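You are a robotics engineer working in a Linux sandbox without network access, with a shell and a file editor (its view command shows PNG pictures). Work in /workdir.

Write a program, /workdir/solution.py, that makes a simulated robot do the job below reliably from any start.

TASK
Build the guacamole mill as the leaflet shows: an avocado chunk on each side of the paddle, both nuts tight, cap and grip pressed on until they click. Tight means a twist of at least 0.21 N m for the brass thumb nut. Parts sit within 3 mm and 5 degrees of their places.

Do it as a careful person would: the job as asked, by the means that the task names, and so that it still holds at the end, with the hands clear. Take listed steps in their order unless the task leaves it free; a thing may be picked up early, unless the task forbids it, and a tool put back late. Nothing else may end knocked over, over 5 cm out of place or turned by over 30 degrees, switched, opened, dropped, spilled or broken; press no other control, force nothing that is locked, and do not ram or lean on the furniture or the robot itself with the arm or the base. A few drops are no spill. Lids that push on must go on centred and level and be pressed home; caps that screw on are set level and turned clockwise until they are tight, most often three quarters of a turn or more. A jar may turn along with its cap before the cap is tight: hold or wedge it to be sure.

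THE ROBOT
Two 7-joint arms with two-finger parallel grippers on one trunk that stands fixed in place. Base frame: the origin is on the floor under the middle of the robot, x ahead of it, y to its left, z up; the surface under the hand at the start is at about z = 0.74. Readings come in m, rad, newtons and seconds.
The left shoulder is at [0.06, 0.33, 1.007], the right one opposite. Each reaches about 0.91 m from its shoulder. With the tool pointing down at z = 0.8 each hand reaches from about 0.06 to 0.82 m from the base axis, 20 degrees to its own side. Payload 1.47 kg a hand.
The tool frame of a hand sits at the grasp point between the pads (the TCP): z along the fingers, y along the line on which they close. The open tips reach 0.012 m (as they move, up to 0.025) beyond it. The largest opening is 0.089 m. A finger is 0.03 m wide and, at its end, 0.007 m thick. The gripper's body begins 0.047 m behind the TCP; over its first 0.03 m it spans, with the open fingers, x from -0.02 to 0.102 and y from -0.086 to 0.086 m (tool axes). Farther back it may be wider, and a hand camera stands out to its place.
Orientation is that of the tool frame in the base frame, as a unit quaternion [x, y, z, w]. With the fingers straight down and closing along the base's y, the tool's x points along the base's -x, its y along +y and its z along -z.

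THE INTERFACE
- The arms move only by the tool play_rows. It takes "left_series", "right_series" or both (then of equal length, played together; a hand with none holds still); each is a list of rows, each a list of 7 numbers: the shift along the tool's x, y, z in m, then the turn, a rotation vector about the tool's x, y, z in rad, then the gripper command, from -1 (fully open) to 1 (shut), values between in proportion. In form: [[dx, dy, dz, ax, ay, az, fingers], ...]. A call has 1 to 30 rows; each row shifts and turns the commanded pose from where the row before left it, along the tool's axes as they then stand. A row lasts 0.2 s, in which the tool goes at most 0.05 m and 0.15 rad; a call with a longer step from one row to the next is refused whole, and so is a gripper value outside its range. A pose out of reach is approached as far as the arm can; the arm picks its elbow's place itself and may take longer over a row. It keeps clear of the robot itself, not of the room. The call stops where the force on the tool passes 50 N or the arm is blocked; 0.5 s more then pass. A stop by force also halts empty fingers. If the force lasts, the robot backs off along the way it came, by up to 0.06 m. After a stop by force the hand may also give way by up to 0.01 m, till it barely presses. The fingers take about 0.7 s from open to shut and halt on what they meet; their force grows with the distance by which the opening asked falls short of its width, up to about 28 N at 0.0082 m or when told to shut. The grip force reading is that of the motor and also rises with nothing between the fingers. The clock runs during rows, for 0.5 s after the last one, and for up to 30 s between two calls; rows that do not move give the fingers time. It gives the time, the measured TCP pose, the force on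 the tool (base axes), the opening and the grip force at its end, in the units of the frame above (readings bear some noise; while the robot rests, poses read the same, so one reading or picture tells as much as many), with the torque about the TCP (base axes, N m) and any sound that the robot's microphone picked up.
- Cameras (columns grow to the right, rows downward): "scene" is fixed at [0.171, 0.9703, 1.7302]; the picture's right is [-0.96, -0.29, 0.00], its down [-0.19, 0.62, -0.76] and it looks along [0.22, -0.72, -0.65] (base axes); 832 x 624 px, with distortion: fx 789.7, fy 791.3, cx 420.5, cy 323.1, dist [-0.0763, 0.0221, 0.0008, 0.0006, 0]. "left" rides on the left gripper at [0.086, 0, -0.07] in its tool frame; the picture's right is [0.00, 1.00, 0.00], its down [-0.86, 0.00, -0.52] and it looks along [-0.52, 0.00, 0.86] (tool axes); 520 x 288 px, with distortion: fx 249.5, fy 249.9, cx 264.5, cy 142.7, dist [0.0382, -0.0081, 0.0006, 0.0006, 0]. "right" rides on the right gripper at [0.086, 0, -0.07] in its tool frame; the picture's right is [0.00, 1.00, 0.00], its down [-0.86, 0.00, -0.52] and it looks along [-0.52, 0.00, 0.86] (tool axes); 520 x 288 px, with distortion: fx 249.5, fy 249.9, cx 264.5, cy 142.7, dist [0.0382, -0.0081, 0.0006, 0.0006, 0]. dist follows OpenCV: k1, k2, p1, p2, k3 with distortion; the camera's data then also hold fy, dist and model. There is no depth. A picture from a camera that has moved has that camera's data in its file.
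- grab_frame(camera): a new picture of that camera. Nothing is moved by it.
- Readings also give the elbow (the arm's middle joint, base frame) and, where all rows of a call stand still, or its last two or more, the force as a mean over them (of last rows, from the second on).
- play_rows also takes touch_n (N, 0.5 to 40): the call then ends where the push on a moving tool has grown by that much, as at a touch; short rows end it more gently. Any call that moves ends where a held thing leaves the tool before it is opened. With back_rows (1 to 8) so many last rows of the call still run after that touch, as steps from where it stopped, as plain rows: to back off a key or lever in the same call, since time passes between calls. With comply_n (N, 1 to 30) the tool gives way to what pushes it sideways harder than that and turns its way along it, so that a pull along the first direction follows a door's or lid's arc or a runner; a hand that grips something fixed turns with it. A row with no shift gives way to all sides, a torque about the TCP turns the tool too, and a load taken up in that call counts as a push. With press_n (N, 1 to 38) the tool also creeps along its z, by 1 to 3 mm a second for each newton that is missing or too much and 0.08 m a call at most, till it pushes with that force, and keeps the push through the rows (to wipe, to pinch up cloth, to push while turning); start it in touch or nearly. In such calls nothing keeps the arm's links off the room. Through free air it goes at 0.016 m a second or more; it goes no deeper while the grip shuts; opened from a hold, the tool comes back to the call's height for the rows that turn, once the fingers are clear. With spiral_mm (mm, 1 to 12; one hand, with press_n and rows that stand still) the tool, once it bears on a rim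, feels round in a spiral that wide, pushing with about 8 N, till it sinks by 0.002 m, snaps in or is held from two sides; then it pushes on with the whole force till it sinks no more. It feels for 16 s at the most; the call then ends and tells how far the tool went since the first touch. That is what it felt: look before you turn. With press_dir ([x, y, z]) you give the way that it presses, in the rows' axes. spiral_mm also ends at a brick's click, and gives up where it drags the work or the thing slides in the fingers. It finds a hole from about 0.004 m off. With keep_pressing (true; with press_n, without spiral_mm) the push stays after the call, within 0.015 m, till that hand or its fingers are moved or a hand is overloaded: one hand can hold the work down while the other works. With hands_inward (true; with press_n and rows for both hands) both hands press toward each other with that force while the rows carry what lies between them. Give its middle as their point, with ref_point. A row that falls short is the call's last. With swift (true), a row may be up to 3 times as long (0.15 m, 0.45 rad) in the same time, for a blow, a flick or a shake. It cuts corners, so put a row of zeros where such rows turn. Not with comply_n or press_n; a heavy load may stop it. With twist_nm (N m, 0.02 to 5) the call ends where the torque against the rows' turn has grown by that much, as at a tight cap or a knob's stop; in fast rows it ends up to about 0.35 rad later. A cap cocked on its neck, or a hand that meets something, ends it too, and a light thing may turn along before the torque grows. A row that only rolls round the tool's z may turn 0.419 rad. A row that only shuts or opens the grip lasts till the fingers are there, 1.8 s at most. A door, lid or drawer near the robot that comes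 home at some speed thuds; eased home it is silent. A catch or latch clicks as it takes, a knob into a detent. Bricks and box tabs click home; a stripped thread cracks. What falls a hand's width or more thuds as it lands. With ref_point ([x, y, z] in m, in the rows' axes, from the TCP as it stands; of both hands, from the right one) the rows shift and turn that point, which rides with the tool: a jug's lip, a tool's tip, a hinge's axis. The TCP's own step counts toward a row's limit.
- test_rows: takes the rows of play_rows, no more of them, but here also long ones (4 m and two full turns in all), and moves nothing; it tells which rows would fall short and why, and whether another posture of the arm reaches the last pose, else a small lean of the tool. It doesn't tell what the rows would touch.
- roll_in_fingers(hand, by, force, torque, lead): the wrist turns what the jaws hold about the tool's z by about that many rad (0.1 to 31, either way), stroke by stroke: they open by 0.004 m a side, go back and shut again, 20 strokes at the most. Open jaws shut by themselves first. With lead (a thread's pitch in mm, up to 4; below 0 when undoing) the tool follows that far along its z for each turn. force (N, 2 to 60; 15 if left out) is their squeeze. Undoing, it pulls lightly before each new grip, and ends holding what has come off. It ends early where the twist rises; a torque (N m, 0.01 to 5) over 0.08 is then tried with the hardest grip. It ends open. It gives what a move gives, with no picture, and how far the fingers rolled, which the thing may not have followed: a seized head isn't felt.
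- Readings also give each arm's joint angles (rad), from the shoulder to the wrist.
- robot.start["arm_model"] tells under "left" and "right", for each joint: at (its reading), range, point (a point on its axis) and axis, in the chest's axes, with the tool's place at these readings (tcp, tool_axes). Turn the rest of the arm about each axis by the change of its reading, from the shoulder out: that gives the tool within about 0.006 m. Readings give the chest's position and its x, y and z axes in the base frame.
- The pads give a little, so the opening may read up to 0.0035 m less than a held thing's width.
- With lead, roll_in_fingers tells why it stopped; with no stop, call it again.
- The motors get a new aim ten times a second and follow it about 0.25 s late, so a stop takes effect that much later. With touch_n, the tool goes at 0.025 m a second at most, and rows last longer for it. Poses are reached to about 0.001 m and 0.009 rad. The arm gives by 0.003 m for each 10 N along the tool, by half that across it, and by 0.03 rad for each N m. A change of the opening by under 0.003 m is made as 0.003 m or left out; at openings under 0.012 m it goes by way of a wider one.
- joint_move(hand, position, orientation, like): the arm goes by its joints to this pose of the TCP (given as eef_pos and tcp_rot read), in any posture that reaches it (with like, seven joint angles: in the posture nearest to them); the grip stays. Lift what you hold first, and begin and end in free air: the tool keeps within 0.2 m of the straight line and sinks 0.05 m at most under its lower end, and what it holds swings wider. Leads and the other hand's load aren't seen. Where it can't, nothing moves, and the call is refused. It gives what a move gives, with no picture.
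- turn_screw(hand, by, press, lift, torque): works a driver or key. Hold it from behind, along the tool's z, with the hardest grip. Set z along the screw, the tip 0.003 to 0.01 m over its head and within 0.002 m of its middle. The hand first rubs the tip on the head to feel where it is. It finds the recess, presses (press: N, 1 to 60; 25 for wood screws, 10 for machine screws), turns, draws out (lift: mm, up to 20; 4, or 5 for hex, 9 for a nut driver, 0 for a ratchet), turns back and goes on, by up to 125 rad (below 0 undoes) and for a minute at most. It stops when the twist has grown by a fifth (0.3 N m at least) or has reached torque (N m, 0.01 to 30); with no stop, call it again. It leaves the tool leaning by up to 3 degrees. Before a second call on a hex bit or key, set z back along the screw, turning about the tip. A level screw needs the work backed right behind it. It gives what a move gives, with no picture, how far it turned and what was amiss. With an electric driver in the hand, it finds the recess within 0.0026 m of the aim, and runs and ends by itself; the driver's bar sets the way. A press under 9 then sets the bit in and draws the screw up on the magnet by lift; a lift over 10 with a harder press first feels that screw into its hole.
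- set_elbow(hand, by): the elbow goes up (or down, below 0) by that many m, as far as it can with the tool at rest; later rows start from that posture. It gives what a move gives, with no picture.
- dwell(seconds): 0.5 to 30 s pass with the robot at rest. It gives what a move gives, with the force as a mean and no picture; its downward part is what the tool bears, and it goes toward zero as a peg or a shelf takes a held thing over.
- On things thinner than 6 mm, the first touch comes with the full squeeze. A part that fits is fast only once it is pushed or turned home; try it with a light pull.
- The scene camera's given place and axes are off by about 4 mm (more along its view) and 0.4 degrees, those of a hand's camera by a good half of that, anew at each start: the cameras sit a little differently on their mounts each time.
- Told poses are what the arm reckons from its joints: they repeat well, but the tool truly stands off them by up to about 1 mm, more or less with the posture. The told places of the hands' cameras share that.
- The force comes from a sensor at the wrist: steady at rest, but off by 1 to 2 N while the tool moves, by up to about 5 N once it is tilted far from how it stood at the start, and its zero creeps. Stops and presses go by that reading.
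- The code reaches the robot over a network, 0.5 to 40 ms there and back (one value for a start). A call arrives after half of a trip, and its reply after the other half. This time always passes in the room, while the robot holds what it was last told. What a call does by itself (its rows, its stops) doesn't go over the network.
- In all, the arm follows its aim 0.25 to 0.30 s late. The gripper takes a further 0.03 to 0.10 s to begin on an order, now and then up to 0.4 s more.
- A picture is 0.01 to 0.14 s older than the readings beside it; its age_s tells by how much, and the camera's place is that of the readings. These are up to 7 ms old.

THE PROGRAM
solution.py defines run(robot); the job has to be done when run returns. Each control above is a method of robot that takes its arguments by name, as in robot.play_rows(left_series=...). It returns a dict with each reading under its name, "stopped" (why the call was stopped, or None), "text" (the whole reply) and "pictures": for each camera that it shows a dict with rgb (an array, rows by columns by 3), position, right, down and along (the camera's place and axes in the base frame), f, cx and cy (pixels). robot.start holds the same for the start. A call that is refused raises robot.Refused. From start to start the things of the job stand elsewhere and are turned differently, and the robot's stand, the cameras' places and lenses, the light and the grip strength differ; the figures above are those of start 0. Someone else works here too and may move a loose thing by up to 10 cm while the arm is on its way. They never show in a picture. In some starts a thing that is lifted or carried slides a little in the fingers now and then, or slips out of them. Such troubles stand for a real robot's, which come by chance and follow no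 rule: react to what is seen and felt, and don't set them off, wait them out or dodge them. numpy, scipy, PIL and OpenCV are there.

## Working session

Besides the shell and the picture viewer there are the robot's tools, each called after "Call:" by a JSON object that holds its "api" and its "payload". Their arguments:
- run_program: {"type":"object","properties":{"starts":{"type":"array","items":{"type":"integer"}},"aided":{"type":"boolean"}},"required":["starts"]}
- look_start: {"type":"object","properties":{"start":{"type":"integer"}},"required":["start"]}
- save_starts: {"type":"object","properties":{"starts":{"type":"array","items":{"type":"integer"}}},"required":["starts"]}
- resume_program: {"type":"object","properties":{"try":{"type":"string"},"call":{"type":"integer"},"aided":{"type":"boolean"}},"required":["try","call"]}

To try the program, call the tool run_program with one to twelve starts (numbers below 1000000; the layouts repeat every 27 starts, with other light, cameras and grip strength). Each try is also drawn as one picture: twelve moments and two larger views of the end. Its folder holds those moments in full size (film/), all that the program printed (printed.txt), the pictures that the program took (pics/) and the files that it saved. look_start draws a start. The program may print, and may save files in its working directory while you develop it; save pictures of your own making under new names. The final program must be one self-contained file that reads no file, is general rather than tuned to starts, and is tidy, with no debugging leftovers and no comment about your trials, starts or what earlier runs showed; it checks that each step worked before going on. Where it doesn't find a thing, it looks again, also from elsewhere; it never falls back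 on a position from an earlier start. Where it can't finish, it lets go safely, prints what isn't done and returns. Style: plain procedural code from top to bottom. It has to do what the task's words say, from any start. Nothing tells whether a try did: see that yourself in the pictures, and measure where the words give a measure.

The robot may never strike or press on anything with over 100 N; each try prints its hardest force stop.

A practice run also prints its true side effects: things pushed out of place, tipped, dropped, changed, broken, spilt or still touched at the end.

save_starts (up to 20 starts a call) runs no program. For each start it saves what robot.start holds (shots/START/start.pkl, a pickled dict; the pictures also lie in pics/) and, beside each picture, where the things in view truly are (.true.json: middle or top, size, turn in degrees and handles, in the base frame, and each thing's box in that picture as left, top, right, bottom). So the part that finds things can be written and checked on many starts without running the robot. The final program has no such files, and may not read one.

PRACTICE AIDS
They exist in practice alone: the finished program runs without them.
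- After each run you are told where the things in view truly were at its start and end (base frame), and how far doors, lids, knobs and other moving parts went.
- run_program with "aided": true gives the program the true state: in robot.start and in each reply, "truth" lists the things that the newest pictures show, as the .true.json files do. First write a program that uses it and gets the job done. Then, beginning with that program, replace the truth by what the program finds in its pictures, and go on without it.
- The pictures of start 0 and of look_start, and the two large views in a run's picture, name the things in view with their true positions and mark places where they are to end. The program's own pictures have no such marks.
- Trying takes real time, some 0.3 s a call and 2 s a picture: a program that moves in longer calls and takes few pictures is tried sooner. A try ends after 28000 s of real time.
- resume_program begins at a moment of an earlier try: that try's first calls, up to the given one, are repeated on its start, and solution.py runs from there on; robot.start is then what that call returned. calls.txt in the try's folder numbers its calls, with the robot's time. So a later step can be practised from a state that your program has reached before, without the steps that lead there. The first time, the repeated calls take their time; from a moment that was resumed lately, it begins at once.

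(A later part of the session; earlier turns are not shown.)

```bash
cd /workdir; cat dev/10_head.py dev/20_camera.py dev/30_arms.py
```

```text
"""Builds the guacamole mill in the leaflet's order, by sight and by touch."""

import collections
import functools

import cv2
import numpy as np
from scipy.spatial import ConvexHull, cKDTree
from scipy.spatial.transform import Rotation

MM = 0.001
X, Y, Z = np.eye(3)
HANDS = ('right', 'left')
SHOULDERS = {'right': (0.06, -0.33), 'left': (0.06, 0.33)}
STATE = {}


class Setback(Exception):
    """A step did not go as planned."""


# ---------------------------------------------------------------- geometry

def unit(v):
    return np.asarray(v, float) / max(np.linalg.norm(v), 1e-12)


def turn(vector):
    """Rotation matrix of a rotation vector."""
    return cv2.Rodrigues(np.array(vector, float))[0]


def turn_of(matrix):
    """Rotation vector of a rotation matrix."""
    return Rotation.from_matrix(matrix[:3, :3]).as_rotvec()


def frame(place=(0, 0, 0), axes=None):
    pose = np.eye(4)
    pose[:3, 3] = place
    if axes is not None:
        pose[:3, :3] = axes
    return pose


def inverse(pose):
    return np.linalg.inv(pose)


def apply(pose, points):
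    return np.asarray(points, float) @ pose[:3, :3].T + pose[:3, 3]


def shifted(pose, by):
    return frame(pose[:3, 3] + by, pose[:3, :3])


def swing(start, end):
    """The smallest rotation that takes one direction to another."""
    start, end = unit(start), unit(end)
    axis = np.cross(start, end)
    if np.linalg.norm(axis) < 1e-9:
        axis = np.cross(start, X if abs(start[0]) < 0.9 else Y)
    return turn(unit(axis) * np.arccos(np.clip(start @ end, -1, 1)))


def lean_of(pose):
    """Angle between a thing's own z and the vertical, in degrees."""
    return np.degrees(np.arccos(np.clip(pose[2, 2], -1, 1)))


def heading_of(pose):
    level = swing(pose[:3, 2], Z) @ pose[:3, :3]
    return np.arctan2(level[1, 0], level[0, 0])


def wrap(angle, period=2 * np.pi):
    return (angle + period / 2) % period - period / 2


def circle(radius, z, x=0.0, y=0.0):
    count = int(np.clip(1300 * radius, 16, 72))
    angle = (np.arange(count) + 0.5) * 2 * np.pi / count
    return np.c_[x + radius * np.cos(angle), y + radius * np.sin(angle), np.full(count, float(z))]


def lathe(*profile, x=0.0, y=0.0):
    """Points on a turned shape, from (radius, height) pairs; all in mm."""
    rings = [np.linspace(a, b, int(np.hypot(*np.subtract(a, b)) / 5) + 2) for a, b in zip(profile, profile[1:])]
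    return np.vstack([circle(radius * MM, z * MM, x * MM, y * MM) for radius, z in np.vstack(rings or profile)])


def slab(width, length, low, high, corner=0.0, y=0.0, spacing=5):
    """Points in a plate with rounded corners and its length along y; all in mm."""
    grid = np.meshgrid(*[np.linspace(a, b, int((b - a) / spacing) + 2) for a, b in
                         ((-width / 2, width / 2), (-length / 2, length / 2), (low, high))])
    points = np.stack(grid, -1).reshape(-1, 3)
    beyond = points - np.clip(points, *np.outer([-1, 1], [width / 2 - corner, length / 2 - corner, np.inf]))
    points -= beyond * np.maximum(0, 1 - corner / (np.linalg.norm(beyond, axis=1)[:, None] + 1e-9))
    return (points + Y * y) * MM

# ---------------------------------------------------------------- the hand cameras

CAMERA_DIP = 0.5435
CAMERA_MOUNT = frame([0.086, 0, -0.07], turn(-Y * CAMERA_DIP) @ turn(Z * np.pi / 2))
FULL_OPENING = 0.089
# Straight stretches of the outline of one fully open finger, in the tool's axes.
FINGER_EDGES = MM * np.array([
    [[15.0, -51.6, 11.54], [15.0, -47.6, 11.54]], [[9.0, -44.4, 11.15], [-11.0, -44.4, 11.09]],
    [[-13.88, -44.4, 7.0], [-13.99, -44.4, -12.0]], [[15.0, -52.3, -1.0], [15.0, -52.3, 8.0]],
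    [[15.0, -53.28, -22.0], [15.0, -53.23, -8.0]]])


def tip_reach(opening):
    """How far the finger tips reach beyond the TCP at an opening."""
    return np.sqrt(0.055 ** 2 - (opening / 2 - 0.009) ** 2) - 0.0305


def make_view(hand, picture, opening, mount):
    """A picture freed of its distortion, with the poses of its tool and its camera."""
    lens = np.array([[picture['f'], 0, picture['cx']], [0, picture['fy'], picture['cy']], [0, 0, 1]])
    maps = cv2.initUndistortRectifyMap(lens, np.array(picture['dist'], float), None, lens,
                                       picture['rgb'].shape[1::-1], cv2.CV_32FC1)
    image = cv2.remap(picture['rgb'].astype(np.float32), *maps, cv2.INTER_CUBIC, borderMode=cv2.BORDER_REPLICATE)
    axes = Rotation.from_matrix(np.array([picture['right'], picture['down'], picture['along']]).T).as_matrix()
    tool = frame(picture['position'], axes) @ inverse(CAMERA_MOUNT)
    return {'image': cv2.GaussianBlur(np.maximum(image, 0), (0, 0), 0.7), 'lens': lens, 'tool': tool,
            'eye': tool @ mount, 'hand': hand, 'opening': opening, 'maps': {}}


def project(view, points):
    local = (np.asarray(points, float) - view['eye'][:3, 3]) @ view['eye'][:3, :3]
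    return local[..., :2] / np.maximum(local[..., 2:], 0.01) * np.diag(view['lens'])[:2] + view['lens'][:2, 2]


def rays(view, pixels):
    flat = (np.asarray(pixels, float) - view['lens'][:2, 2]) / np.diag(view['lens'])[:2]
    return np.concatenate([flat, np.ones_like(flat[..., :1])], -1) @ view['eye'][:3, :3].T


def on_level(view, pixels, z):
    """Where the rays of pixels meet the level plane at height z."""
    way = rays(view, pixels)
    return view['eye'][:3, 3] + way * (z - view['eye'][2, 3]) / np.minimum(way[..., 2:], -1e-6)


def sample(image, pixels):
    pixels = np.asarray(pixels, np.float32)
    return cv2.remap(image, pixels[..., 0], pixels[..., 1], cv2.INTER_LINEAR, borderMode=cv2.BORDER_REPLICATE)


def visible(view, points, margin=1.2 * MM):
    """Which points lie inside the picture and not behind a finger."""
    pixels = project(view, points)
    height, width = view['image'].shape[:2]
    seen = (pixels > 5).all(1) & (pixels < [width - 6, height - 6]).all(1)
    to_tool = inverse(view['tool'])
    eye = apply(to_tool, view['eye'][:3, 3])
    way = apply(to_tool, points) - eye + 1e-9
    for low, high in finger_boxes(view['opening']):
        a, b = (low - margin - eye) / way, (high + margin - eye) / way
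        enter, leave = np.minimum(a, b).max(1), np.maximum(a, b).min(1)
        seen &= (enter > leave) | (enter > 1)
    return seen


def finger_boxes(opening):
    """Both fingers as boxes (low corner, high corner) in the tool's axes."""
    half, tip = opening / 2, tip_reach(opening)
    one = np.array([[[-0.015, half, tip - 0.011], [0.015, half + 0.0075, tip]],
                    [[-0.016, half, tip - 0.045], [0.016, half + 0.0135, tip - 0.011]],
                    [[-0.013, half - 0.001, -0.06], [0.013, half + 0.028, tip - 0.041]]])
    return np.concatenate([one, np.sort(one * [1, -1, 1], axis=1)])


def find_edges(view, pixels, normals, reach, likeness):
    """Along each outward normal: the offset of the edge at which likeness falls, and its strength."""
    steps = np.arange(-reach - 3, reach + 3.01, 0.5)
    line = pixels[:, None] + steps[None, :, None] * normals[:, None]
    colour = sample(view['image'], line)
    slope = np.linalg.norm(colour[:, 3:] - colour[:, :-3], axis=2)
    like = sample(likeness, line)
    fall = np.maximum(like[:, :-7] - like[:, 7:], 0)
    slope, middle = slope[:, 2:-2], steps[:-7] + 1.75
    peak = np.zeros(slope.shape, bool)
    peak[:, 1:-1] = (slope[:, 1:-1] >= slope[:, :-2]) & (slope[:, 1:-1] >= slope[:, 2:])
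    score = peak * fall * np.minimum(slope / 10, 1) * np.exp(-0.5 * (middle / (reach + 1)) ** 2)
    best, row = np.clip(score.argmax(1), 1, slope.shape[1] - 2), np.arange(len(pixels))
    before, at, after = slope[row, best - 1], slope[row, best], slope[row, best + 1]
    fine = np.clip((before - after) / (2 * (before - 2 * at + after) - 1e-6), -0.5, 0.5)
    return middle[best] + 0.5 * fine, score[row, best]


def edge_rows(view, spots, pixels, normals, reach, likeness):
    """For spots on an outline: their place, their edge's offset for a shift along each axis, its offset and strength."""
    slopes = [((project(view, spots + 1e-4 * axis) - pixels) * normals).sum(1) / 1e-4 for axis in np.eye(3)]
    return np.c_[spots, np.transpose(slopes), np.transpose(find_edges(view, pixels, normals, reach, likeness))]


def finger_rows(view, reach):
    """The edge rows of the fully open fingers."""
    ends = apply(view['tool'], np.concatenate([FINGER_EDGES, FINGER_EDGES[:, ::-1] * [1, -1, 1]]))
    spots = np.linspace(ends[:, 0], ends[:, 1], 8).reshape(-1, 3)
    pixels = project(view, spots)
    normals = (project(view, spots + 0.01 * np.tile(ends[:, 1] - ends[:, 0], (8, 1))) - pixels)[:, ::-1] * [1, -1]
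    normals /= np.linalg.norm(normals, axis=1)[:, None]
    return edge_rows(view, spots, pixels, normals, reach, -np.log(view['image'].mean(2) + 10))


def effect_on(rows, centre, axes):
    """How the offsets of edge rows change with a shift along some axes and a turn about them."""
    return np.c_[rows[:, 3:6] @ axes, np.cross(rows[:, :3] - centre, rows[:, 3:6]) @ axes]


def robust_step(change, offsets, weights, spread, so_far, reach):
    """Least squares step that explains the edge offsets, with strays weighed down and a prior."""
    step = np.zeros(len(spread))
    for scale in np.maximum([reach / 2, reach / 4, reach / 8, reach / 8], 0.4):
        weight = weights / (1 + ((offsets - change @ step) / scale) ** 2) ** 1.5 / 0.3 ** 2
        normal = change.T @ (change * weight[:, None]) + np.diag(spread ** -2.0)
        step = np.linalg.solve(normal, change.T @ (weight * offsets) - so_far / spread ** 2)
    return step, offsets - change @ step



# ---------------------------------------------------------------- the arms

def command(name, **arguments):
    """Calls one of the robot's controls and keeps its readings."""
    try:
        reply = getattr(STATE['robot'], name)(**arguments)
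    except STATE['robot'].Refused as refusal:
        raise Setback(f'the robot refused a call: {refusal}') from refusal
    STATE['readings'].update(reply)
    STATE['heard'] += reply.get('heard') or ''
    return reply


def reading(hand, name):
    return np.array(STATE['readings'][f'{hand}_{name}'], float)


def tool_pose(hand):
    return frame(reading(hand, 'eef_pos'), Rotation.from_quat(reading(hand, 'tcp_rot')).as_matrix())


def pointing_down(heading, pitch=0.0):
    """Tool axes with the camera toward a heading; a pitch tips the fingers to the camera's side."""
    return turn(Z * heading) @ np.diag([1.0, -1, -1]) @ turn(Y * pitch)


def arm_frames(hand, angles):
    """For rows of joint angles: the tool's poses, and each joint's point and axis."""
    model = {key: np.array(value, float) for key, value in STATE['robot'].start['arm_model'][hand].items()}
    axes = np.tile(np.eye(3), (len(angles), 1, 1))
    shift = np.tile(np.array(STATE['robot'].start['chest position'], float), (len(angles), 1))
    points, directions = [], []
    for point, axis, change in zip(model['point'], model['axis'], (angles - model['at']).T):
        points.append(axes @ point + shift)
        directions.append(axes @ axis)
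        axes = axes @ Rotation.from_rotvec(np.outer(change, unit(axis))).as_matrix()
        shift = points[-1] - axes @ point
    poses = np.tile(np.eye(4), (len(angles), 1, 1))
    poses[:, :3, :3], poses[:, :3, 3] = axes @ model['tool_axes'].T, axes @ model['tcp'] + shift
    return poses, np.stack(points, 1), np.stack(directions, 1)


def postures(hand, goals, near=None):
    """Joint angles, with the elbow up, for many tool poses, and which of them the arm takes with ease."""
    goals = np.array(goals)
    angles = np.zeros((len(goals), 7)) + ([0, 0, 0, 2, 0, 1.2, 0] if near is None else near)
    if near is None:
        outward = goals[:, :3, 3] - [*SHOULDERS[hand], 0]
        level = goals[:, 2, 2] > -0.1
        angles[level, 4] = 2 * np.sign(np.cross(outward, goals[:, :3, 2])[level, 2]) * (1 if hand == 'right' else -1)
    for count in range(40):
        poses, points, axes = arm_frames(hand, angles)
        twist = Rotation.from_matrix(goals[:, :3, :3] @ poses[:, :3, :3].transpose(0, 2, 1)).as_rotvec()
        miss = np.hstack([goals[:, :3, 3] - poses[:, :3, 3], 0.3 * twist])
        effect = np.concatenate([np.cross(axes, poses[:, None, :3, 3] - points), 0.3 * axes], 2)
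        effect[:, 2] = 0
        if count < 6 and near is None:
            effect[:, 4] = 0
        pull = np.linalg.solve(effect.transpose(0, 2, 1) @ effect + 2e-4 * np.eye(6), miss[..., None])
        step = (effect @ pull)[..., 0]
        angles += step / np.maximum(1, np.abs(step / [0.4, 0.4, 1, 0.4, 0.3, 0.4, 1.5]).max(1))[:, None]
        if count > 6 and np.abs(step).max() < 1e-3:
            break
    if near is None:
        angles[:, 6] = wrap(angles[:, 6])
    low, high = np.array([-2.0, -1.8, -3, 0.12, -2.8, -0.5, -3.25]), np.array([2.0, 1.8, 3, 3.1, 2.8, 2.9, 3.25])
    ease = np.linalg.svd(effect, compute_uv=False)[:, 5]
    good = (np.linalg.norm(miss, axis=1) < MM) & (angles > low).all(1) & (angles < high).all(1)
    return angles, good & (ease > np.where(angles[:, 3] < 0.8, 0.018, 0.028))


def rows_between(start, end, fingers, stride):
    way, spin = end[:3, 3] - start[:3, 3], turn_of(inverse(start) @ end)
    count = int(max(1, np.ceil(np.linalg.norm(way) / stride), np.ceil(np.linalg.norm(spin) / 0.1)))
    return [[*(way / count @ start[:3, :3] @ turn(spin * row / count)).tolist(), *(spin / count).tolist(), fingers]
            for row in range(count)]


def play(hand, rows, **options):
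    """Plays rows; returns why they were stopped, or None."""
    for first in range(0, len(rows), 30):
        stopped = command('play_rows', **{f'{hand}_series': rows[first:first + 30]}, **options)['stopped']
        if stopped:
            return stopped
    return None


def note_aim(hand, goal, stopped):
    """Keeps the commanded pose, from which the next rows count."""
    astray = np.linalg.norm(tool_pose(hand)[:3, 3] - goal[:3, 3]) > 0.01
    STATE['aim'][hand] = tool_pose(hand) if stopped or astray else goal


def move(hand, *goals, stride=0.025, **options):
    """Takes the tool in straight lines through some poses; returns why it was stopped, or None."""
    path = [STATE['aim'][hand], *goals]
    stopped = play(hand, [row for start, end in zip(path, goals)
                          for row in rows_between(start, end, STATE['fingers'][hand], stride)], **options)
    note_aim(hand, goals[-1], stopped)
    return stopped


def go(hand, *goals, **options):
    """A move through free air."""
    stopped = move(hand, *goals, **options)
    if stopped:
        raise Setback(f'the {hand} hand was {stopped}')


def lift(hand, height, stride=0.015):
    go(hand, shifted(STATE['aim'][hand], Z * height), stride=stride)


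def stand_still(hand, rows=2, **options):
    """Plays rows that do not move the tool, for what the options do."""
    reply = command('play_rows', **{f'{hand}_series': [[0, 0, 0, 0, 0, 0, STATE['fingers'][hand]]] * rows}, **options)
    STATE['aim'][hand] = tool_pose(hand) if options else STATE['aim'][hand]
    return reply


def set_opening(hand, opening):
    fingers = float(np.clip(1 - 2 * opening / FULL_OPENING, -1, 1))
    if fingers != STATE['fingers'][hand]:
        STATE['fingers'][hand] = fingers
        stand_still(hand, 1)


def swing_to(hand, goal, angles):
    """Takes the tool to a pose by the arm's joints, or, where that is refused, by rows along the same way."""
    try:
        stopped = command('joint_move', hand=hand, position=goal[:3, 3].tolist(),
                          orientation=Rotation.from_matrix(goal[:3, :3]).as_quat().tolist(),
                          like=np.clip(angles, -2.95, [3.1] * 6 + [2.95]).tolist())['stopped']
        note_aim(hand, goal, stopped)
    except Setback:
        now = reading(hand, 'joint angles')
        path = arm_frames(hand, np.linspace(now, angles, int(np.abs(angles - now).max() / 0.09) + 2))[0]
        stopped = move(hand, *path[1:-1], goal) or STATE['aim'][hand] is not goal and 'short of its goal'
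    if stopped:
        raise Setback(f'the {hand} hand was {stopped}')


def look(hand):
    picture = command('grab_frame', camera=hand)['pictures'][hand]
    return make_view(hand, picture, float(reading(hand, 'width')), STATE['mount'][hand])


def get_ready(robot):
    STATE.update(robot=robot, readings=dict(robot.start), aim={}, fingers={}, mount={}, wood={}, parts=[], battens=[],
                 held=None, plan=None, heard='', failed=collections.Counter())
    STATE['least gap'] = 1.5 * MM
    for hand in HANDS:
        STATE['aim'][hand], STATE['fingers'][hand] = tool_pose(hand), -1.0
        STATE['mount'][hand] = calibrate([make_view(hand, robot.start['pictures'][hand], FULL_OPENING, CAMERA_MOUNT)])
```

```bash
cd /workdir; cat dev/64_grips.py
```

```text
# ---------------------------------------------------------------- choosing a grip

def pinch(point, width, bite, pitch=0, aside=0, spin=0, roll=0, cost=0.0):
    """A way to hold a part: the pads close on a point of it, so far within their tips and aside (mm, degrees)."""
    axes = turn(Z * np.radians(spin)) @ turn(X * np.radians(roll)) @ pointing_down(0, np.radians(pitch))
    place = np.multiply(point, MM) - axes @ [aside * MM, 0, tip_reach(width * MM) - bite * MM]
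    return {'pose': frame(place, axes), 'width': width * MM, 'cost': cost}


def from_above(point, width, depth, pitches=(0, -15, 15), spins=(0,), roll=0):
    """Pinches from above, in which the pads reach so deep under a point at the top of the part."""
    return [pinch(np.subtract(point, Z * (depth - 15 * abs(np.sin(np.radians(pitch))))), width, 0, pitch, 0, spin, roll,
                  cost=abs(pitch) / 10) for pitch in pitches for spin in spins]


def across(height, width, depth, pitches, cost=0):
    """Pinches for a turned part that lies on its side, in which a corner of the pads reaches so deep past its axis."""
    return [pinch((np.sign(pitch) * depth, 0, height), width, 0, pitch, 15 * np.sign(pitch * (90 - abs(pitch))),
                  cost=cost + abs(abs(pitch) - 45) / 25 + 7 / depth) for pitch in pitches]


def by_the_tips(height, width):
    """Shallow pinches for a turned part that lies on its side where the fingers have little room."""
    return [pinch((0, 0, height), width, bite, pitch, aside, cost=2 + 5 / bite + abs(aside) / 10)
            for bite in (2.5, 5) for pitch in (-90, 90, 70, 110) for aside in (-10, 0, 10)]


def tube_grips(length, width):
    return (from_above((0, 0, length), width, 20) + across(length - 16, width, 7.5, (-45, 45, -60, 60, -30, 30, -75, 75))
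            + across(8, width, 6, (-70, 70), cost=3))


GRIPS = {
    'long spacer': tube_grips(75, 20),
    'short spacer': tube_grips(60, 20),
    'bowl': [grip for side in (-1, 1) for grip in from_above((0, side * 58, 56), 6, 15, roll=-15 * side)],
    'deck': from_above((63.5, 0, 12), 17, 16, spins=(-90, 90))
    + [{**grip, 'cost': 4} for grip in from_above((63.5, 0, 12), 17, 10, (0,), (-90, 90))],
    'hopper': [grip for side in (-1, 1) for grip in from_above((0, side * 59, 66), 5, 17, roll=-12 * side)],
    'sieve': from_above((0, 0, 19), 22, 13),
    'paddle': from_above((0, 0, 106), 10, 30, (0,), range(0, 180, 15)) + from_above((0, 0, 106), 10, 25, (-15, 15), (0, 90))
    + [grip for height in (76, 92) for grip in across(height, 10, 8.4 - height / 20, (45, 55, 37), cost=6)],
    'chunk': [pinch((x, 0, 19), 42, 4.5, pitch * side, 0, 90 + 90 * side)
              for x, pitch in ((-7, 13), (-7, 11), (-3, 8), (-5, 7), (-3, 6), (0, 4)) for side in (1, -1)],
    'bridge': from_above((0, 0, 14), 30, 11, spins=(90,)),
    'nut': from_above((0, 0, 14), 29, 11, (0,)),
    'crank': from_above((0, -24, 12), 24, 9.5, spins=(-90, 90)),
    'cap': from_above((0, 0, 18), 18, 14),
    'grip': from_above((0, 0, 35), 26, 20) + across(22, 26, 9.5, (-45, 45, -60, 60, -30, 30)),
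}
# Further grips that serve only to set a part down where it is easier to take.
ROUGH_GRIPS = {
    'long spacer': [grip for height in (37, 60) for depth in (7.5, 3) for grip in across(height, 20, depth, (-90, 90))],
    'short spacer': [grip for depth in (7.5, 3) for grip in across(30, 20, depth, (-90, 90))],
    'bridge': [grip for y in (-55, 55) for grip in from_above((0, y, 14), 30, 11, (0,), (-90, 90))]
    + [pinch((0, y, z), 30, 0, pitch, 0, 90, cost=4) for y, z, pitch in ((-90, 6, 50), (-97, 3, 36), (-100, 2, 30))],
    'chunk': from_above((-5, 0, 29), 42, 20, (0, -15, 15, -30, 30), (0, 180)),
    'nut': [pinch((0, 0, 9.5), 29, bite, pitch, aside, cost=4 / bite + abs(aside) / 10 + abs(pitch) / 60)
            for bite in (2.5, 5) for pitch in (0, 20, -20, 40, -40, 60, -60, 90, -90) for aside in (-9, 0, 9)]
    + [pinch((0, 0, 12), 29, 0, pitch, 15 * np.sign(pitch), cost=4) for pitch in (120, -120, 130, -130)],
    'cap': across(15, 18, 6.5, (-45, 45, -38, 38)) + across(13, 18, 6.5, (-30, 30)) + across(8, 18, 6.5, (-90, 90))
    + by_the_tips(7, 18) + [pinch((0, 0, 9), 18, 2.5, 0, aside, roll=90, cost=5) for aside in (-10, 0, 10)],
    'grip': across(22, 26, 9.5, (-90, 90)) + by_the_tips(23, 26),
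}


def symmetries(kind, flips=False):
    """The turns that leave a kind of part looking the same."""
    traits = KINDS[kind]
    turns = [frame(axes=turn(Z * 2 * np.pi * k / traits['turns'])) for k in range(traits['turns'])]
    over = frame(Z * traits['height'], turn(X * np.pi))
    return turns + [over @ one for one in turns if flips and traits['flips']]


def release_opening(width):
    """How far the fingers open to let go of a part; a wide part leaves little room."""
    return width + (0.008 if width < 0.04 else 0.004)


def best_seat(hand, kind, grip, seats, points, limit=np.inf):
    """For a part held in a grip: the cost, the part's pose and the tool's pose at the handiest of some seats."""
    best, pads = (limit, None, None), hand_boxes(grip['width'])[:4]
    for seat in sorted(seats, key=lambda seat: seat['cost']):
        if seat['cost'] < best[0]:
            poses = [seat['pose'] @ one @ grip['pose'] for one in symmetries(kind)]
            costs = judge(hand, poses, [release_opening(grip['width']), grip['width']], points, seat['rise']) + seat['cost']
            costs[[cost < best[0] and gap_to(points, pose, pads) < 0.5 * MM for pose, cost in zip(poses, costs)]] = np.inf
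            if costs.min() < best[0]:
                best = (costs.min(), seat, poses[costs.argmin()])
    return best


def plan_pick(part, grips, seats, *without):
    """The handiest way to take a part to one of some seats, if some other parts were not there, or None."""
    kind, plans = part['kind'], []
    points, others = obstacles(*without), obstacles(part, *without)
    stands = [part['pose'] @ one for one in symmetries(kind, flips=True)]
    for rank, hand in enumerate(hands_for(middle_of(part))):
        rank += STATE['failed'][kind, hand] ** 2 / 2
        for grip in sorted(grips, key=lambda grip: grip['cost']):
            least = min([plan['cost'] for plan in plans], default=np.inf) - grip['cost'] - rank
            at_seat = None
            options = [stand for stand in stands if (stand @ grip['pose'])[2, 2] < -0.45]
            for spare in (0.022, 0.012, 0.006) if options and least > 0 else ():
                costs = judge(hand, [stand @ grip['pose'] for stand in options],
                              [grip['width'] + spare, grip['width']], points, HOVER)
                costs += [2 * ((stand @ grip['pose'])[2, 0] < -0.4) for stand in options]
                if costs.min() < least:
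                    at_seat = best_seat(hand, kind, grip, seats, others, least)[0] if at_seat is None else at_seat
                    cost = costs.min() + at_seat
                    if cost < least:
                        least = cost
                        plans.append({'cost': cost + grip['cost'] + rank, 'kind': kind, 'hand': hand, 'grip': grip, 'seats': seats,
                                      'stand': options[costs.argmin()], 'opening': grip['width'] + spare})
    return min(plans, key=lambda plan: plan['cost'], default=None)
```

```bash
cd /workdir; cat dev/40_parts.py dev/60_routes.py
```

```text
# ---------------------------------------------------------------- the parts

TABLE_TOP, BOARD_TOP = 0.74, 0.752
ROD_Y, ROD_LEDGE = 0.092, 0.183
# Some flat parts lie on two battens each: their length and their places along the part (mm).
BATTENS = {'deck': (120, (-71, 71)), 'bridge': (40, (-50, 50)), 'crank': (36, (-66, 3))}
# The bench round the mill, in the axes of its base: the board's corners, the table's near edge and the wall.
BOARD_LOW, BOARD_HIGH = np.array([-0.225, -0.43]), np.array([0.105, 0.43])
TABLE_EDGE, WALL = -0.254, -0.575
WORK_AREA = ((0.12, -0.76), (0.92, 0.6))


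def corners(points):
    flat = np.ptp(points[:, 2]) == 0
    return points[ConvexHull(points[:, :2] if flat else points).vertices]


def edge(colour, points, inward=False, within=None):
    """An outline to be seen in pictures: a colour ends at a convex piece, or inward at a hole, within a rim."""
    return {'colour': colour, 'points': corners(points), 'inward': inward, 'within': within}


def describe(colour, solids, edges=None, body=None, holes=(), turns=24, flips=False, rests=(), count=1):
    """A kind of part, with its origin under its middle and its z up as it sits in the mill.

    Its main colour shows on some convex solids, less some holes. It looks the same in so many turns about z.
    Rests are the leans in degrees and the levels at which it may be found, besides upright on board or table."""
    body = np.vstack(solids) if body is None else np.vstack(body)
    return {'colour': colour, 'solids': [corners(solid) for solid in solids], 'body': body, 'turns': turns,
            'edges': edges or [edge(colour, solid) for solid in solids], 'holes': holes, 'flips': flips,
            'rests': (*rests, (0, BOARD_TOP), (0, TABLE_TOP)), 'count': count, 'height': body[:, 2].max(),
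            'middle': (np.vstack(solids).min(0) + np.vstack(solids).max(0)) / 2}


def top_face(points):
    return points[points[:, 2] == points[:, 2].max()]


def spacer(colour, length):
    tube = lathe((10, 0), (10, length))
    return describe(colour, [tube], [edge(colour, tube), *[edge('dark', lathe((4.6, z))) for z in (0, length)]],
                    flips=True, rests=LYING, count=2)


LYING, UPTURNED = [(90, BOARD_TOP), (90, TABLE_TOP)], [(180, BOARD_TOP), (180, TABLE_TOP)]
TIPPED, ON_BATTENS = [(11, TABLE_TOP)], [(0, BOARD_TOP + 9 * MM)]
BASE, RODS = slab(150, 230, 0, 22, corner=3, spacing=9), [lathe((4, 22), (4, 199), y=y) for y in (-92, 92)]
LEAFLET = apply(frame(axes=turn(Y * 0.63)), slab(2, 420, 0, 325, spacing=12))
BOWL = lathe((30, 0), (30, 4), (37, 7), (48, 14), (55, 22), (60, 35), (62.5, 56))
DECK, DECK_HOLE = slab(144, 224, 0, 12, corner=12), lathe((55, 0), (55, 12))
HOPPER, HOPPER_RIM = lathe((53.5, 0), (53.5, 18), (61, 18), (61, 21), (55, 21), (64, 66)), lathe((61.5, 66))
SIEVE, SIEVE_HUB = lathe((50, 0), (50, 3), (0.1, 3)), lathe((11, 3), (11, 19))
BLADES = [slab(3, 94, 0.5, 27.5), lathe((11, 16), (11, 28))]
SHAFT = [lathe((5, 28), (5, 106)), lathe((4, 106), (4, 118)), lathe((2.4, 118), (2.4, 128))]
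CHUNK = MM * np.array([[share * np.cos(a) - 14.5, y, share * np.sin(a)] for y in np.linspace(-21, 21, 8)
                       for share in (0, 15, 29 * np.sqrt(1 - ((y - 7) / 50) ** 2)) for a in np.linspace(0, 1.57, 9)])
BRIDGE = slab(30, 220, 0, 14, corner=8, spacing=3)
CRANK, CRANK_PIN = slab(24, 88, 0, 12, corner=8, y=-31, spacing=3), lathe((4, 12), (4, 32), y=-62)
KEYHOLE, PIN_TOP = top_face(slab(6.2, 8.2, 0, 12)), lathe((2, 32), y=-62)
NUT_HEAD, NUT_COLLAR = lathe((14.7, 5), (14.7, 14)), lathe((8, 0), (8, 5))
KINDS = {
    'base': describe('red', [BASE], [edge('red', slab(150, 230, 1.5, 20, 3)), edge('brass', lathe((40, 24.4))),
                                     *[edge('steel', rod) for rod in RODS]], [BASE, *RODS], turns=2),
    'leaflet': describe('paper', [LEAFLET], turns=1),
    'bowl': describe('blue', [BOWL], body=[BOWL, BOWL * [0.95, 0.95, 1]], rests=TIPPED),
    'deck': describe('red', [DECK], [edge('lit red', slab(144, 224, 10.4, 10.4, 12)), edge('lit red', top_face(DECK_HOLE), True),
                                     *[edge('lit red', lathe((4.7, 12), y=y), True) for y in (-92, 92)]],
                     [DECK[np.hypot(DECK[:, 0], DECK[:, 1]) > 55 * MM], DECK_HOLE], [DECK_HOLE],
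                     turns=2, rests=ON_BATTENS),
    'hopper': describe('tin', [lathe((65.5, 66))],
                       [edge('tin', lathe((64, 66))), edge('tin', HOPPER_RIM, True),
                        edge('tin', lathe((51, 3)), within=HOPPER_RIM), edge('tin', lathe((45, 3)), True, HOPPER_RIM)],
                       [HOPPER, lathe((45, 3), (51, 3), (51, 18), (61.5, 66))], [lathe((60, 66))], rests=TIPPED),
    'sieve': describe('grey', [SIEVE], [edge('grey', SIEVE), edge('brass', SIEVE_HUB), edge('dark', lathe((4.6, 19)))],
                      [SIEVE, SIEVE_HUB], rests=TIPPED),
    'paddle': describe('green', BLADES, [*[edge('green', p) for p in BLADES], *[edge('steel', p) for p in SHAFT]],
                       BLADES + SHAFT, turns=2),
    'bridge': describe('red', [BRIDGE], [edge('lit red', slab(30, 220, 12.4, 12.4, 8)), edge('lit red', lathe((5.5, 14)), True),
                                         *[edge('lit red', lathe((4.7, 14), y=y), True) for y in (-92, 92)]],
                       turns=2, rests=ON_BATTENS),
    'crank': describe('black', [CRANK], [edge('black', CRANK), edge('lit black', top_face(CRANK)),
                                         edge('dark', KEYHOLE), edge('light', CRANK_PIN)],
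                      [CRANK, CRANK_PIN], turns=1, rests=ON_BATTENS),
    'long spacer': spacer('black', 75),
    'short spacer': spacer('green', 60),
    'chunk': describe('avocado', [CHUNK], [edge('yellow', CHUNK)], turns=1, count=2),
    'nut': describe('brass', [NUT_HEAD, NUT_COLLAR],
                    [edge('brass', NUT_HEAD), edge('brass', NUT_COLLAR), *[edge('dark', lathe((4.6, z))) for z in (0, 14)]],
                    rests=[*LYING, *UPTURNED, (30, TABLE_TOP), (55, TABLE_TOP)], count=2),
    'grip': describe('green', [lathe((9, 0), (11.7, 6), (13, 20), (13, 29), (8, 35))], rests=LYING),
    'cap': describe('brass', [lathe((9, 0), (9, 14), (6, 18))], rests=LYING),
    # Not parts, but the spots by which paddle and crank are measured where they have to meet.
    'shaft': describe('light', [lathe((4.8, 106))], count=0),
    'keyhole': describe('dark', [KEYHOLE], count=0),
}


def off_board(points):
    """How far some points lie beyond the board's edge; before the mill is found, all count as on the board."""
    if 'bench' not in STATE:
        return np.full(np.shape(points)[:-1], -1.0)
    local = apply(inverse(STATE['bench']), points)[..., :2]
    return np.maximum(BOARD_LOW - local, local - BOARD_HIGH).max(-1)


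def ground(points):
    """Height of the board or the table under some points."""
    return np.where(off_board(points) < 0, BOARD_TOP, TABLE_TOP)


def size_of(kind):
    return np.ptp(KINDS[kind]['body'], axis=0).max()


def middle_of(part):
    return apply(part['pose'], KINDS[part['kind']]['middle'])


def body_of(part):
    return apply(part['pose'], KINDS[part['kind']]['body'])



# ---------------------------------------------------------------- finding room for the hand

PARKED = {'right': frame([0.26, -0.35, 1.14], pointing_down(0)), 'left': frame([0.26, 0.56, 1.14], pointing_down(0.8))}
# The pegs and the paddle's socket on the board, a fence before the things at the table's far left, and its near edge.
FIXTURES = np.vstack([*[lathe((4, 0), (4, 13), x=x, y=y) for x in (-5, 55) for y in (-330, -390)],
                      lathe((11, 0), (11, 16), x=-85, y=-345), slab(500, 1, 0, 100, y=545, spacing=12),
                      slab(1, 1100, -13, -12)[::2] + X * TABLE_EDGE])
# How to look at a spot, in order of choice: the camera's dip in degrees, and how much farther off it stays.
STEEP = ((90, 0), (90, 0.04), (78, 0), (90, 0.08), (78, 0.06), (90, 0.13), (64, 0), (64, 0.08))
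SLANTING = ((55, 0), (62, 0), (55, 0.04), (62, 0.05), (55, 0.09), (62, 0.1))
AHEAD = np.radians([0, -15, 15, -30, 30, -50, 50, -90, 90])
# The room round the mill into which someone may push it while a hand is on its way.
MILL_YARD = slab(300, 380, 0, 220, corner=75, spacing=20)
COLUMNS = [lathe((70, 700), (70, 1000), x=x / MM, y=y / MM)[::3] for x, y in SHOULDERS.values()]


def hand_boxes(opening):
    """The hand as boxes (low corner, high corner) in the tool's axes; the first four are its pads."""
    half, tip = opening / 2 / MM, tip_reach(opening) / MM
    finger = np.array([[[-15, half, tip - 11], [15, half + 7.5, tip]], [[-16, half, tip - 45], [16, half + 13.5, tip - 11]],
                       [[-13, half, tip - 55], [13, half + 24, tip - 45]], [[-13, half, tip - 66], [13, half + 38, tip - 55]],
                       [[-8, half + 10, -85], [8, 52 + 0.76 * half, tip - 63]]])
    fingers = np.stack([finger, np.sort(finger * [1, -1, 1], axis=1)], 1).reshape(-1, 2, 3)
    return MM * np.concatenate([fingers, [
        [[-24, -53, -70], [24, 53, -47]], [[-31, -53, -110], [31, 53, -70]], [[-40, -55, -230], [40, 55, -110]],
        [[-58, -18, -120], [-30, 18, -77]], [[73, -14, -100], [111, 14, -63]],
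        [[55, -7, -112], [80, 7, -85]], [[30, -7, -130], [55, 7, -100]]]])


def box_corners(boxes):
    return np.stack([boxes[:, pick, [0, 1, 2]] for pick in np.ndindex(2, 2, 2)], 1).reshape(-1, 3)


def gap_to(points, pose, boxes):
    """The least distance from some points to boxes that ride on a pose, up to 5 cm."""
    local = apply(inverse(pose), points).astype(np.float32)
    local = local[((local > boxes[:, 0].min(0) - 0.05) & (local < boxes[:, 1].max(0) + 0.05)).all(1)]
    gaps = [np.maximum(np.maximum(low - local, local - high), 0) for low, high in boxes.astype(np.float32)]
    return np.sqrt(min((gap * gap).sum(1).min(initial=0.0025) for gap in gaps))


def to_wall(points):
    return apply(inverse(STATE['bench']), points)[..., 1] - WALL


def headroom(poses, boxes):
    """For each pose, the least distance of boxes that ride on it from the bench, and from the wall less a margin."""
    points = box_corners(boxes) @ poses[:, :3, :3].transpose(0, 2, 1) + poses[:, None, :3, 3]
    off_table = apply(inverse(STATE['bench']), points)[..., 0] < TABLE_EDGE - 3 * MM
    return np.minimum(points[..., 2] - ground(points) + 0.015 * off_table, to_wall(points) - 0.008).min(1)


def bulk_of(part):
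    """The points of a part that the hand keeps clear of; a spacer on its side may be rolled away a little."""
    points = body_of(part)
    if 'spacer' in part['kind'] and lean_of(part['pose']) > 80:
        aside = unit(np.cross(part['pose'][:3, 2], Z))
        points -= 0.3 * np.outer((points - middle_of(part)) @ aside, aside)
    return points


def obstacles(*but):
    """Points on all that stands on the bench, but for some parts."""
    rim = slab(*(BOARD_HIGH - BOARD_LOW) / MM, 0, 0)[::2] + [*(BOARD_LOW + BOARD_HIGH) / 2, 0]
    rim = rim[np.isclose(rim[:, :2], BOARD_LOW).any(1) | np.isclose(rim[:, :2], BOARD_HIGH).any(1)]
    points = np.vstack([apply(STATE['bench'], np.vstack([FIXTURES, rim])), *STATE['battens'], *COLUMNS,
                        *[bulk_of(part) for part in STATE['parts'] if not any(part is other for other in but)]])
    return points[np.unique(np.round(points / 0.003) @ [1e6, 1e3, 1], return_index=True)[1]]


def other_hand(hand):
    return HANDS[hand == 'right']


def arm_balls(hand, angles):
    """For rows of joint angles: the middles of the balls that stand for elbow, forearm and wrist."""
    joints = arm_frames(hand, angles)[1]
    return np.stack([joints[:, 3], (joints[:, 3] + joints[:, 4]) / 2, joints[:, 4], joints[:, 6]], 1)


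@functools.cache
def parked_arm(hand):
    """Points in a parked arm, and in the room under its hand, from where the other arm could not rise."""
    return cKDTree([*arm_balls(hand, postures(hand, [PARKED[hand]])[0])[0], *PARKED[hand][:3, 3] + np.outer([0.06, -0.06, -0.18], Z)])


def arm_gaps(hand, angles, points):
    """For rows of joint angles: the least distance of forearm and wrist from some points, the wall and the other arm."""
    balls, radii = arm_balls(hand, angles), np.array([0.1, 0.095, 0.095, 0.06])
    gaps = [cKDTree(points).query(balls, distance_upper_bound=0.16)[0], to_wall(balls),
            parked_arm(other_hand(hand)).query(balls)[0] - 0.115]
    return (np.min(gaps, 0) - radii).min(1)


def judge(hand, poses, openings, points, rise, least=None):
    """What each tool pose costs, coming down on it from above: infinite if it is out of reach or has no room."""
    least = least or STATE['least gap']
    poses, costs, shapes = np.array(poses), np.full(len(poses), np.inf), [hand_boxes(opening) for opening in openings]
    roomy = np.min([headroom(poses, boxes) for boxes in shapes], 0) > least
    if not roomy.any():
        return costs
    angles, good = postures(hand, poses)
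    above, good_above = postures(hand, [shifted(pose, Z * rise) for pose in poses], angles)
    good &= good_above & (np.abs(above - angles).max(1) < 0.5 + 3 * rise) & (arm_gaps(hand, angles, points) > 0.005)
    for index in np.flatnonzero(good & roomy):
        gap, height = min(0.05, to_wall(apply(poses[index], box_corners(shapes[0]))).min() / 2 - 0.007), 0.0
        while gap > least and height < rise + 0.004:
            here = gap_to(points, shifted(poses[index], Z * height), shapes[0])
            gap, height = min(gap, here + height / 20 * (here > least)), height + max(here, 0.004)
        if gap > least:
            wrist, stretched = np.abs(angles[index, 4:]), above[index, 3] < 0.72
            costs[index] = 4 * np.exp(-gap / 0.005) + 0.3 * wrist[0] + 0.1 * wrist[2] ** 2 + 2 * (wrist[2] > 2.85) + 3 * stretched
    return costs


def route_is_clear(hand, stations, points, margin):
    """Whether the hand and its load stay clear while the joints go evenly from each posture to the next."""
    path = np.vstack([np.linspace(a, b, int(np.abs(b - a).max() / (0.012 + 2 * margin)) + 2)
                      for a, b in zip(stations, stations[1:])])
    poses = arm_frames(hand, path)[0]
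    shapes = [(np.eye(4), hand_boxes(float(reading(hand, 'width'))))]
    if STATE['held']:
        body = KINDS[STATE['held']['part']['kind']]['body']
        strips = np.array_split(body[body[:, 1].argsort()], 8)
        shapes.append((STATE['held']['pose'], np.array([[strip.min(0), strip.max(0)] for strip in strips])))
    return (all(headroom(poses @ place, boxes).min() > margin for place, boxes in shapes)
            and all(gap_to(points, pose @ place, boxes) > margin for pose in poses[np.argsort(poses[:, 2, 3])] for place, boxes in shapes)
            and arm_gaps(hand, path, points).min() > -0.01)


def stations_over(hand, pose, angles, points, margin):
    """The clear poses at and straight over a pose that the arm reaches from its posture there, each with its posture."""
    poses = [shifted(pose, Z * rise) for rise in np.arange(11) * 0.025]
    above, good = postures(hand, poses, angles)
    above[0], good[0] = angles, True
    return [station for station, within in zip(zip(poses, above), np.cumprod(good))
            if within and route_is_clear(hand, [station[1]] * 2, points, margin)]


def passes_between(hand, start, goal):
    """Poses with postures by way of which a route may go: over either end and drawn in or leaning out, and high up."""
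    poses = []
    for pose in (goal, start):
        inward = unit([*(SHOULDERS[hand] - pose[:2, 3]), 0])
        poses += [frame(pose[:3, 3] + inward * back + Z * up, turn(np.cross(Z, inward) * lean) @ pose[:3, :3])
                  for back, up, lean in ((0.06, 0.06, 0), (0.12, 0.1, 0), (0, 0.07, 0.3), (0, 0.11, 0.5))]
        poses += [frame([x, y * np.sign(SHOULDERS[hand][1]), 1.14], pose[:3, :3]) for x, y in ((0.5, 0.15), (0.4, 0.3))]
    return [(pose, angles) for pose, angles, good in zip(poses, *postures(hand, poses)) if good]


def find_route(hand, goal, points, margin, detour):
    """A clear route from straight over the tool to straight over a pose, as poses with postures, or None."""
    def is_clear(one, other):
        return route_is_clear(hand, [one[1], other[1]], points, margin)

    ends = stations_over(hand, goal, postures(hand, [goal])[0][0], points, margin)
    starts = ends and stations_over(hand, STATE['aim'][hand], reading(hand, 'joint angles'), points, margin)
    rungs = {tuple(sum(pose[2, 3] < height for pose, _ in ladder[:-1]) for ladder in (starts, ends))
             for height in np.arange(0.75, 1.3, 0.025)} if starts else ()
    for up, down in sorted(rungs):
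        if is_clear(starts[up], ends[down]):
            return [starts[up], ends[down]]
    passes, tails = passes_between(hand, STATE['aim'][hand], goal) if starts and detour else [], [[end] for end in ends[::-3]]
    while passes and tails:
        links = [next((tail for tail in tails if is_clear(way, tail[0])), None) for way in passes]
        tails = [[way, *tail] for way, tail in zip(passes, links) if tail]
        passes = [way for way, tail in zip(passes, links) if not tail]
        route = next(([start, *tail] for tail in tails for start in starts[::-3] if is_clear(start, tail[0])), None)
        if route:
            return route
    return None


def swing_in_legs(hand, goal, angles):
    """Swings the arm to a posture in short legs, over which it strays less from the even way."""
    now = reading(hand, 'joint angles')
    length = np.linalg.norm(np.diff(arm_frames(hand, np.linspace(now, angles, 9))[0][:, :3, 3], axis=0), axis=1).sum()
    steps = np.linspace(now, angles, int(length / 0.14) + 2)[1:]
    for pose, step in zip([*arm_frames(hand, steps)[0][:-1], goal], steps):
        swing_to(hand, pose, step)


def travel(hand, goal):
    """Takes the tool to a pose: straight up, across by the joints, straight down; near the mill, from high up and slowly."""
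    other = other_hand(hand)
    if np.linalg.norm(STATE['aim'][other][:3, 3] - PARKED[other][:3, 3]) > 0.01 and goal is not PARKED[hand]:
        travel(other, PARKED[other])
    points, yard = obstacles(*[STATE['held']['part']] if STATE['held'] else []), apply(placed('base')[0]['pose'], MILL_YARD)
    roomy = find_route(hand, goal, np.vstack([points, yard]), 0.04, False)
    route = roomy or find_route(hand, goal, np.vstack([points, yard]), 0.014, False)
    for margin, detour in ((0.02, False), (0.01, False), (0.015, True), (0.005, True), (0.0005, True)):
        route = route or find_route(hand, goal, points, margin, detour)
    if not route:
        raise Setback(f'no clear route for the {hand} hand')
    near_mill = not route_is_clear(hand, postures(hand, [goal] * 2)[0], yard, 0.014)
    log('route', bool(roomy), len(route))
    if route[0][0][2, 3] > STATE['aim'][hand][2, 3]:
        go(hand, route[0][0], stride=0.03)
    for pose, angles in route[1:]:
        (swing_to if roomy else swing_in_legs)(hand, pose, angles)
    if route[-1][0][2, 3] > goal[2, 3]:
        go(hand, goal, **{'stride': 0.005, 'touch_n': 8} if near_mill else {'stride': 0.03})


def hands_for(spot):
    """The hands that may work at a spot, the handier one first."""
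    return ('left', 'right') if spot[1] > STATE['bench'][1, 3] + 0.12 else ('right', 'left')[:1 + (spot[1] > -0.2)]


def view_of(spot, distance, headings=None, hand=None, vantages=STEEP):
    """Takes a picture of a spot from the handiest place, with the camera toward one of some headings, the first if it can."""
    points, choices = obstacles(), np.arange(12) * np.pi / 6 if headings is None else headings
    for hand in [hand] if hand else hands_for(spot):
        for dip, further in vantages:
            axes = [pointing_down(angle, np.radians(dip - 90) + CAMERA_DIP) for angle in choices]
            poses = [frame(spot - tool @ apply(CAMERA_MOUNT, Z * (distance + further)), tool) for tool in axes]
            costs = judge(hand, poses, [float(reading(hand, 'width'))], points, 0.02, least=0.022)
            costs += 0 if headings is None else 2 * np.abs(wrap(headings - headings[0], np.pi))
            if np.isfinite(costs.min()):
                travel(hand, poses[costs.argmin()])
                return look(hand)
    raise Setback('there is no place to look from')
```

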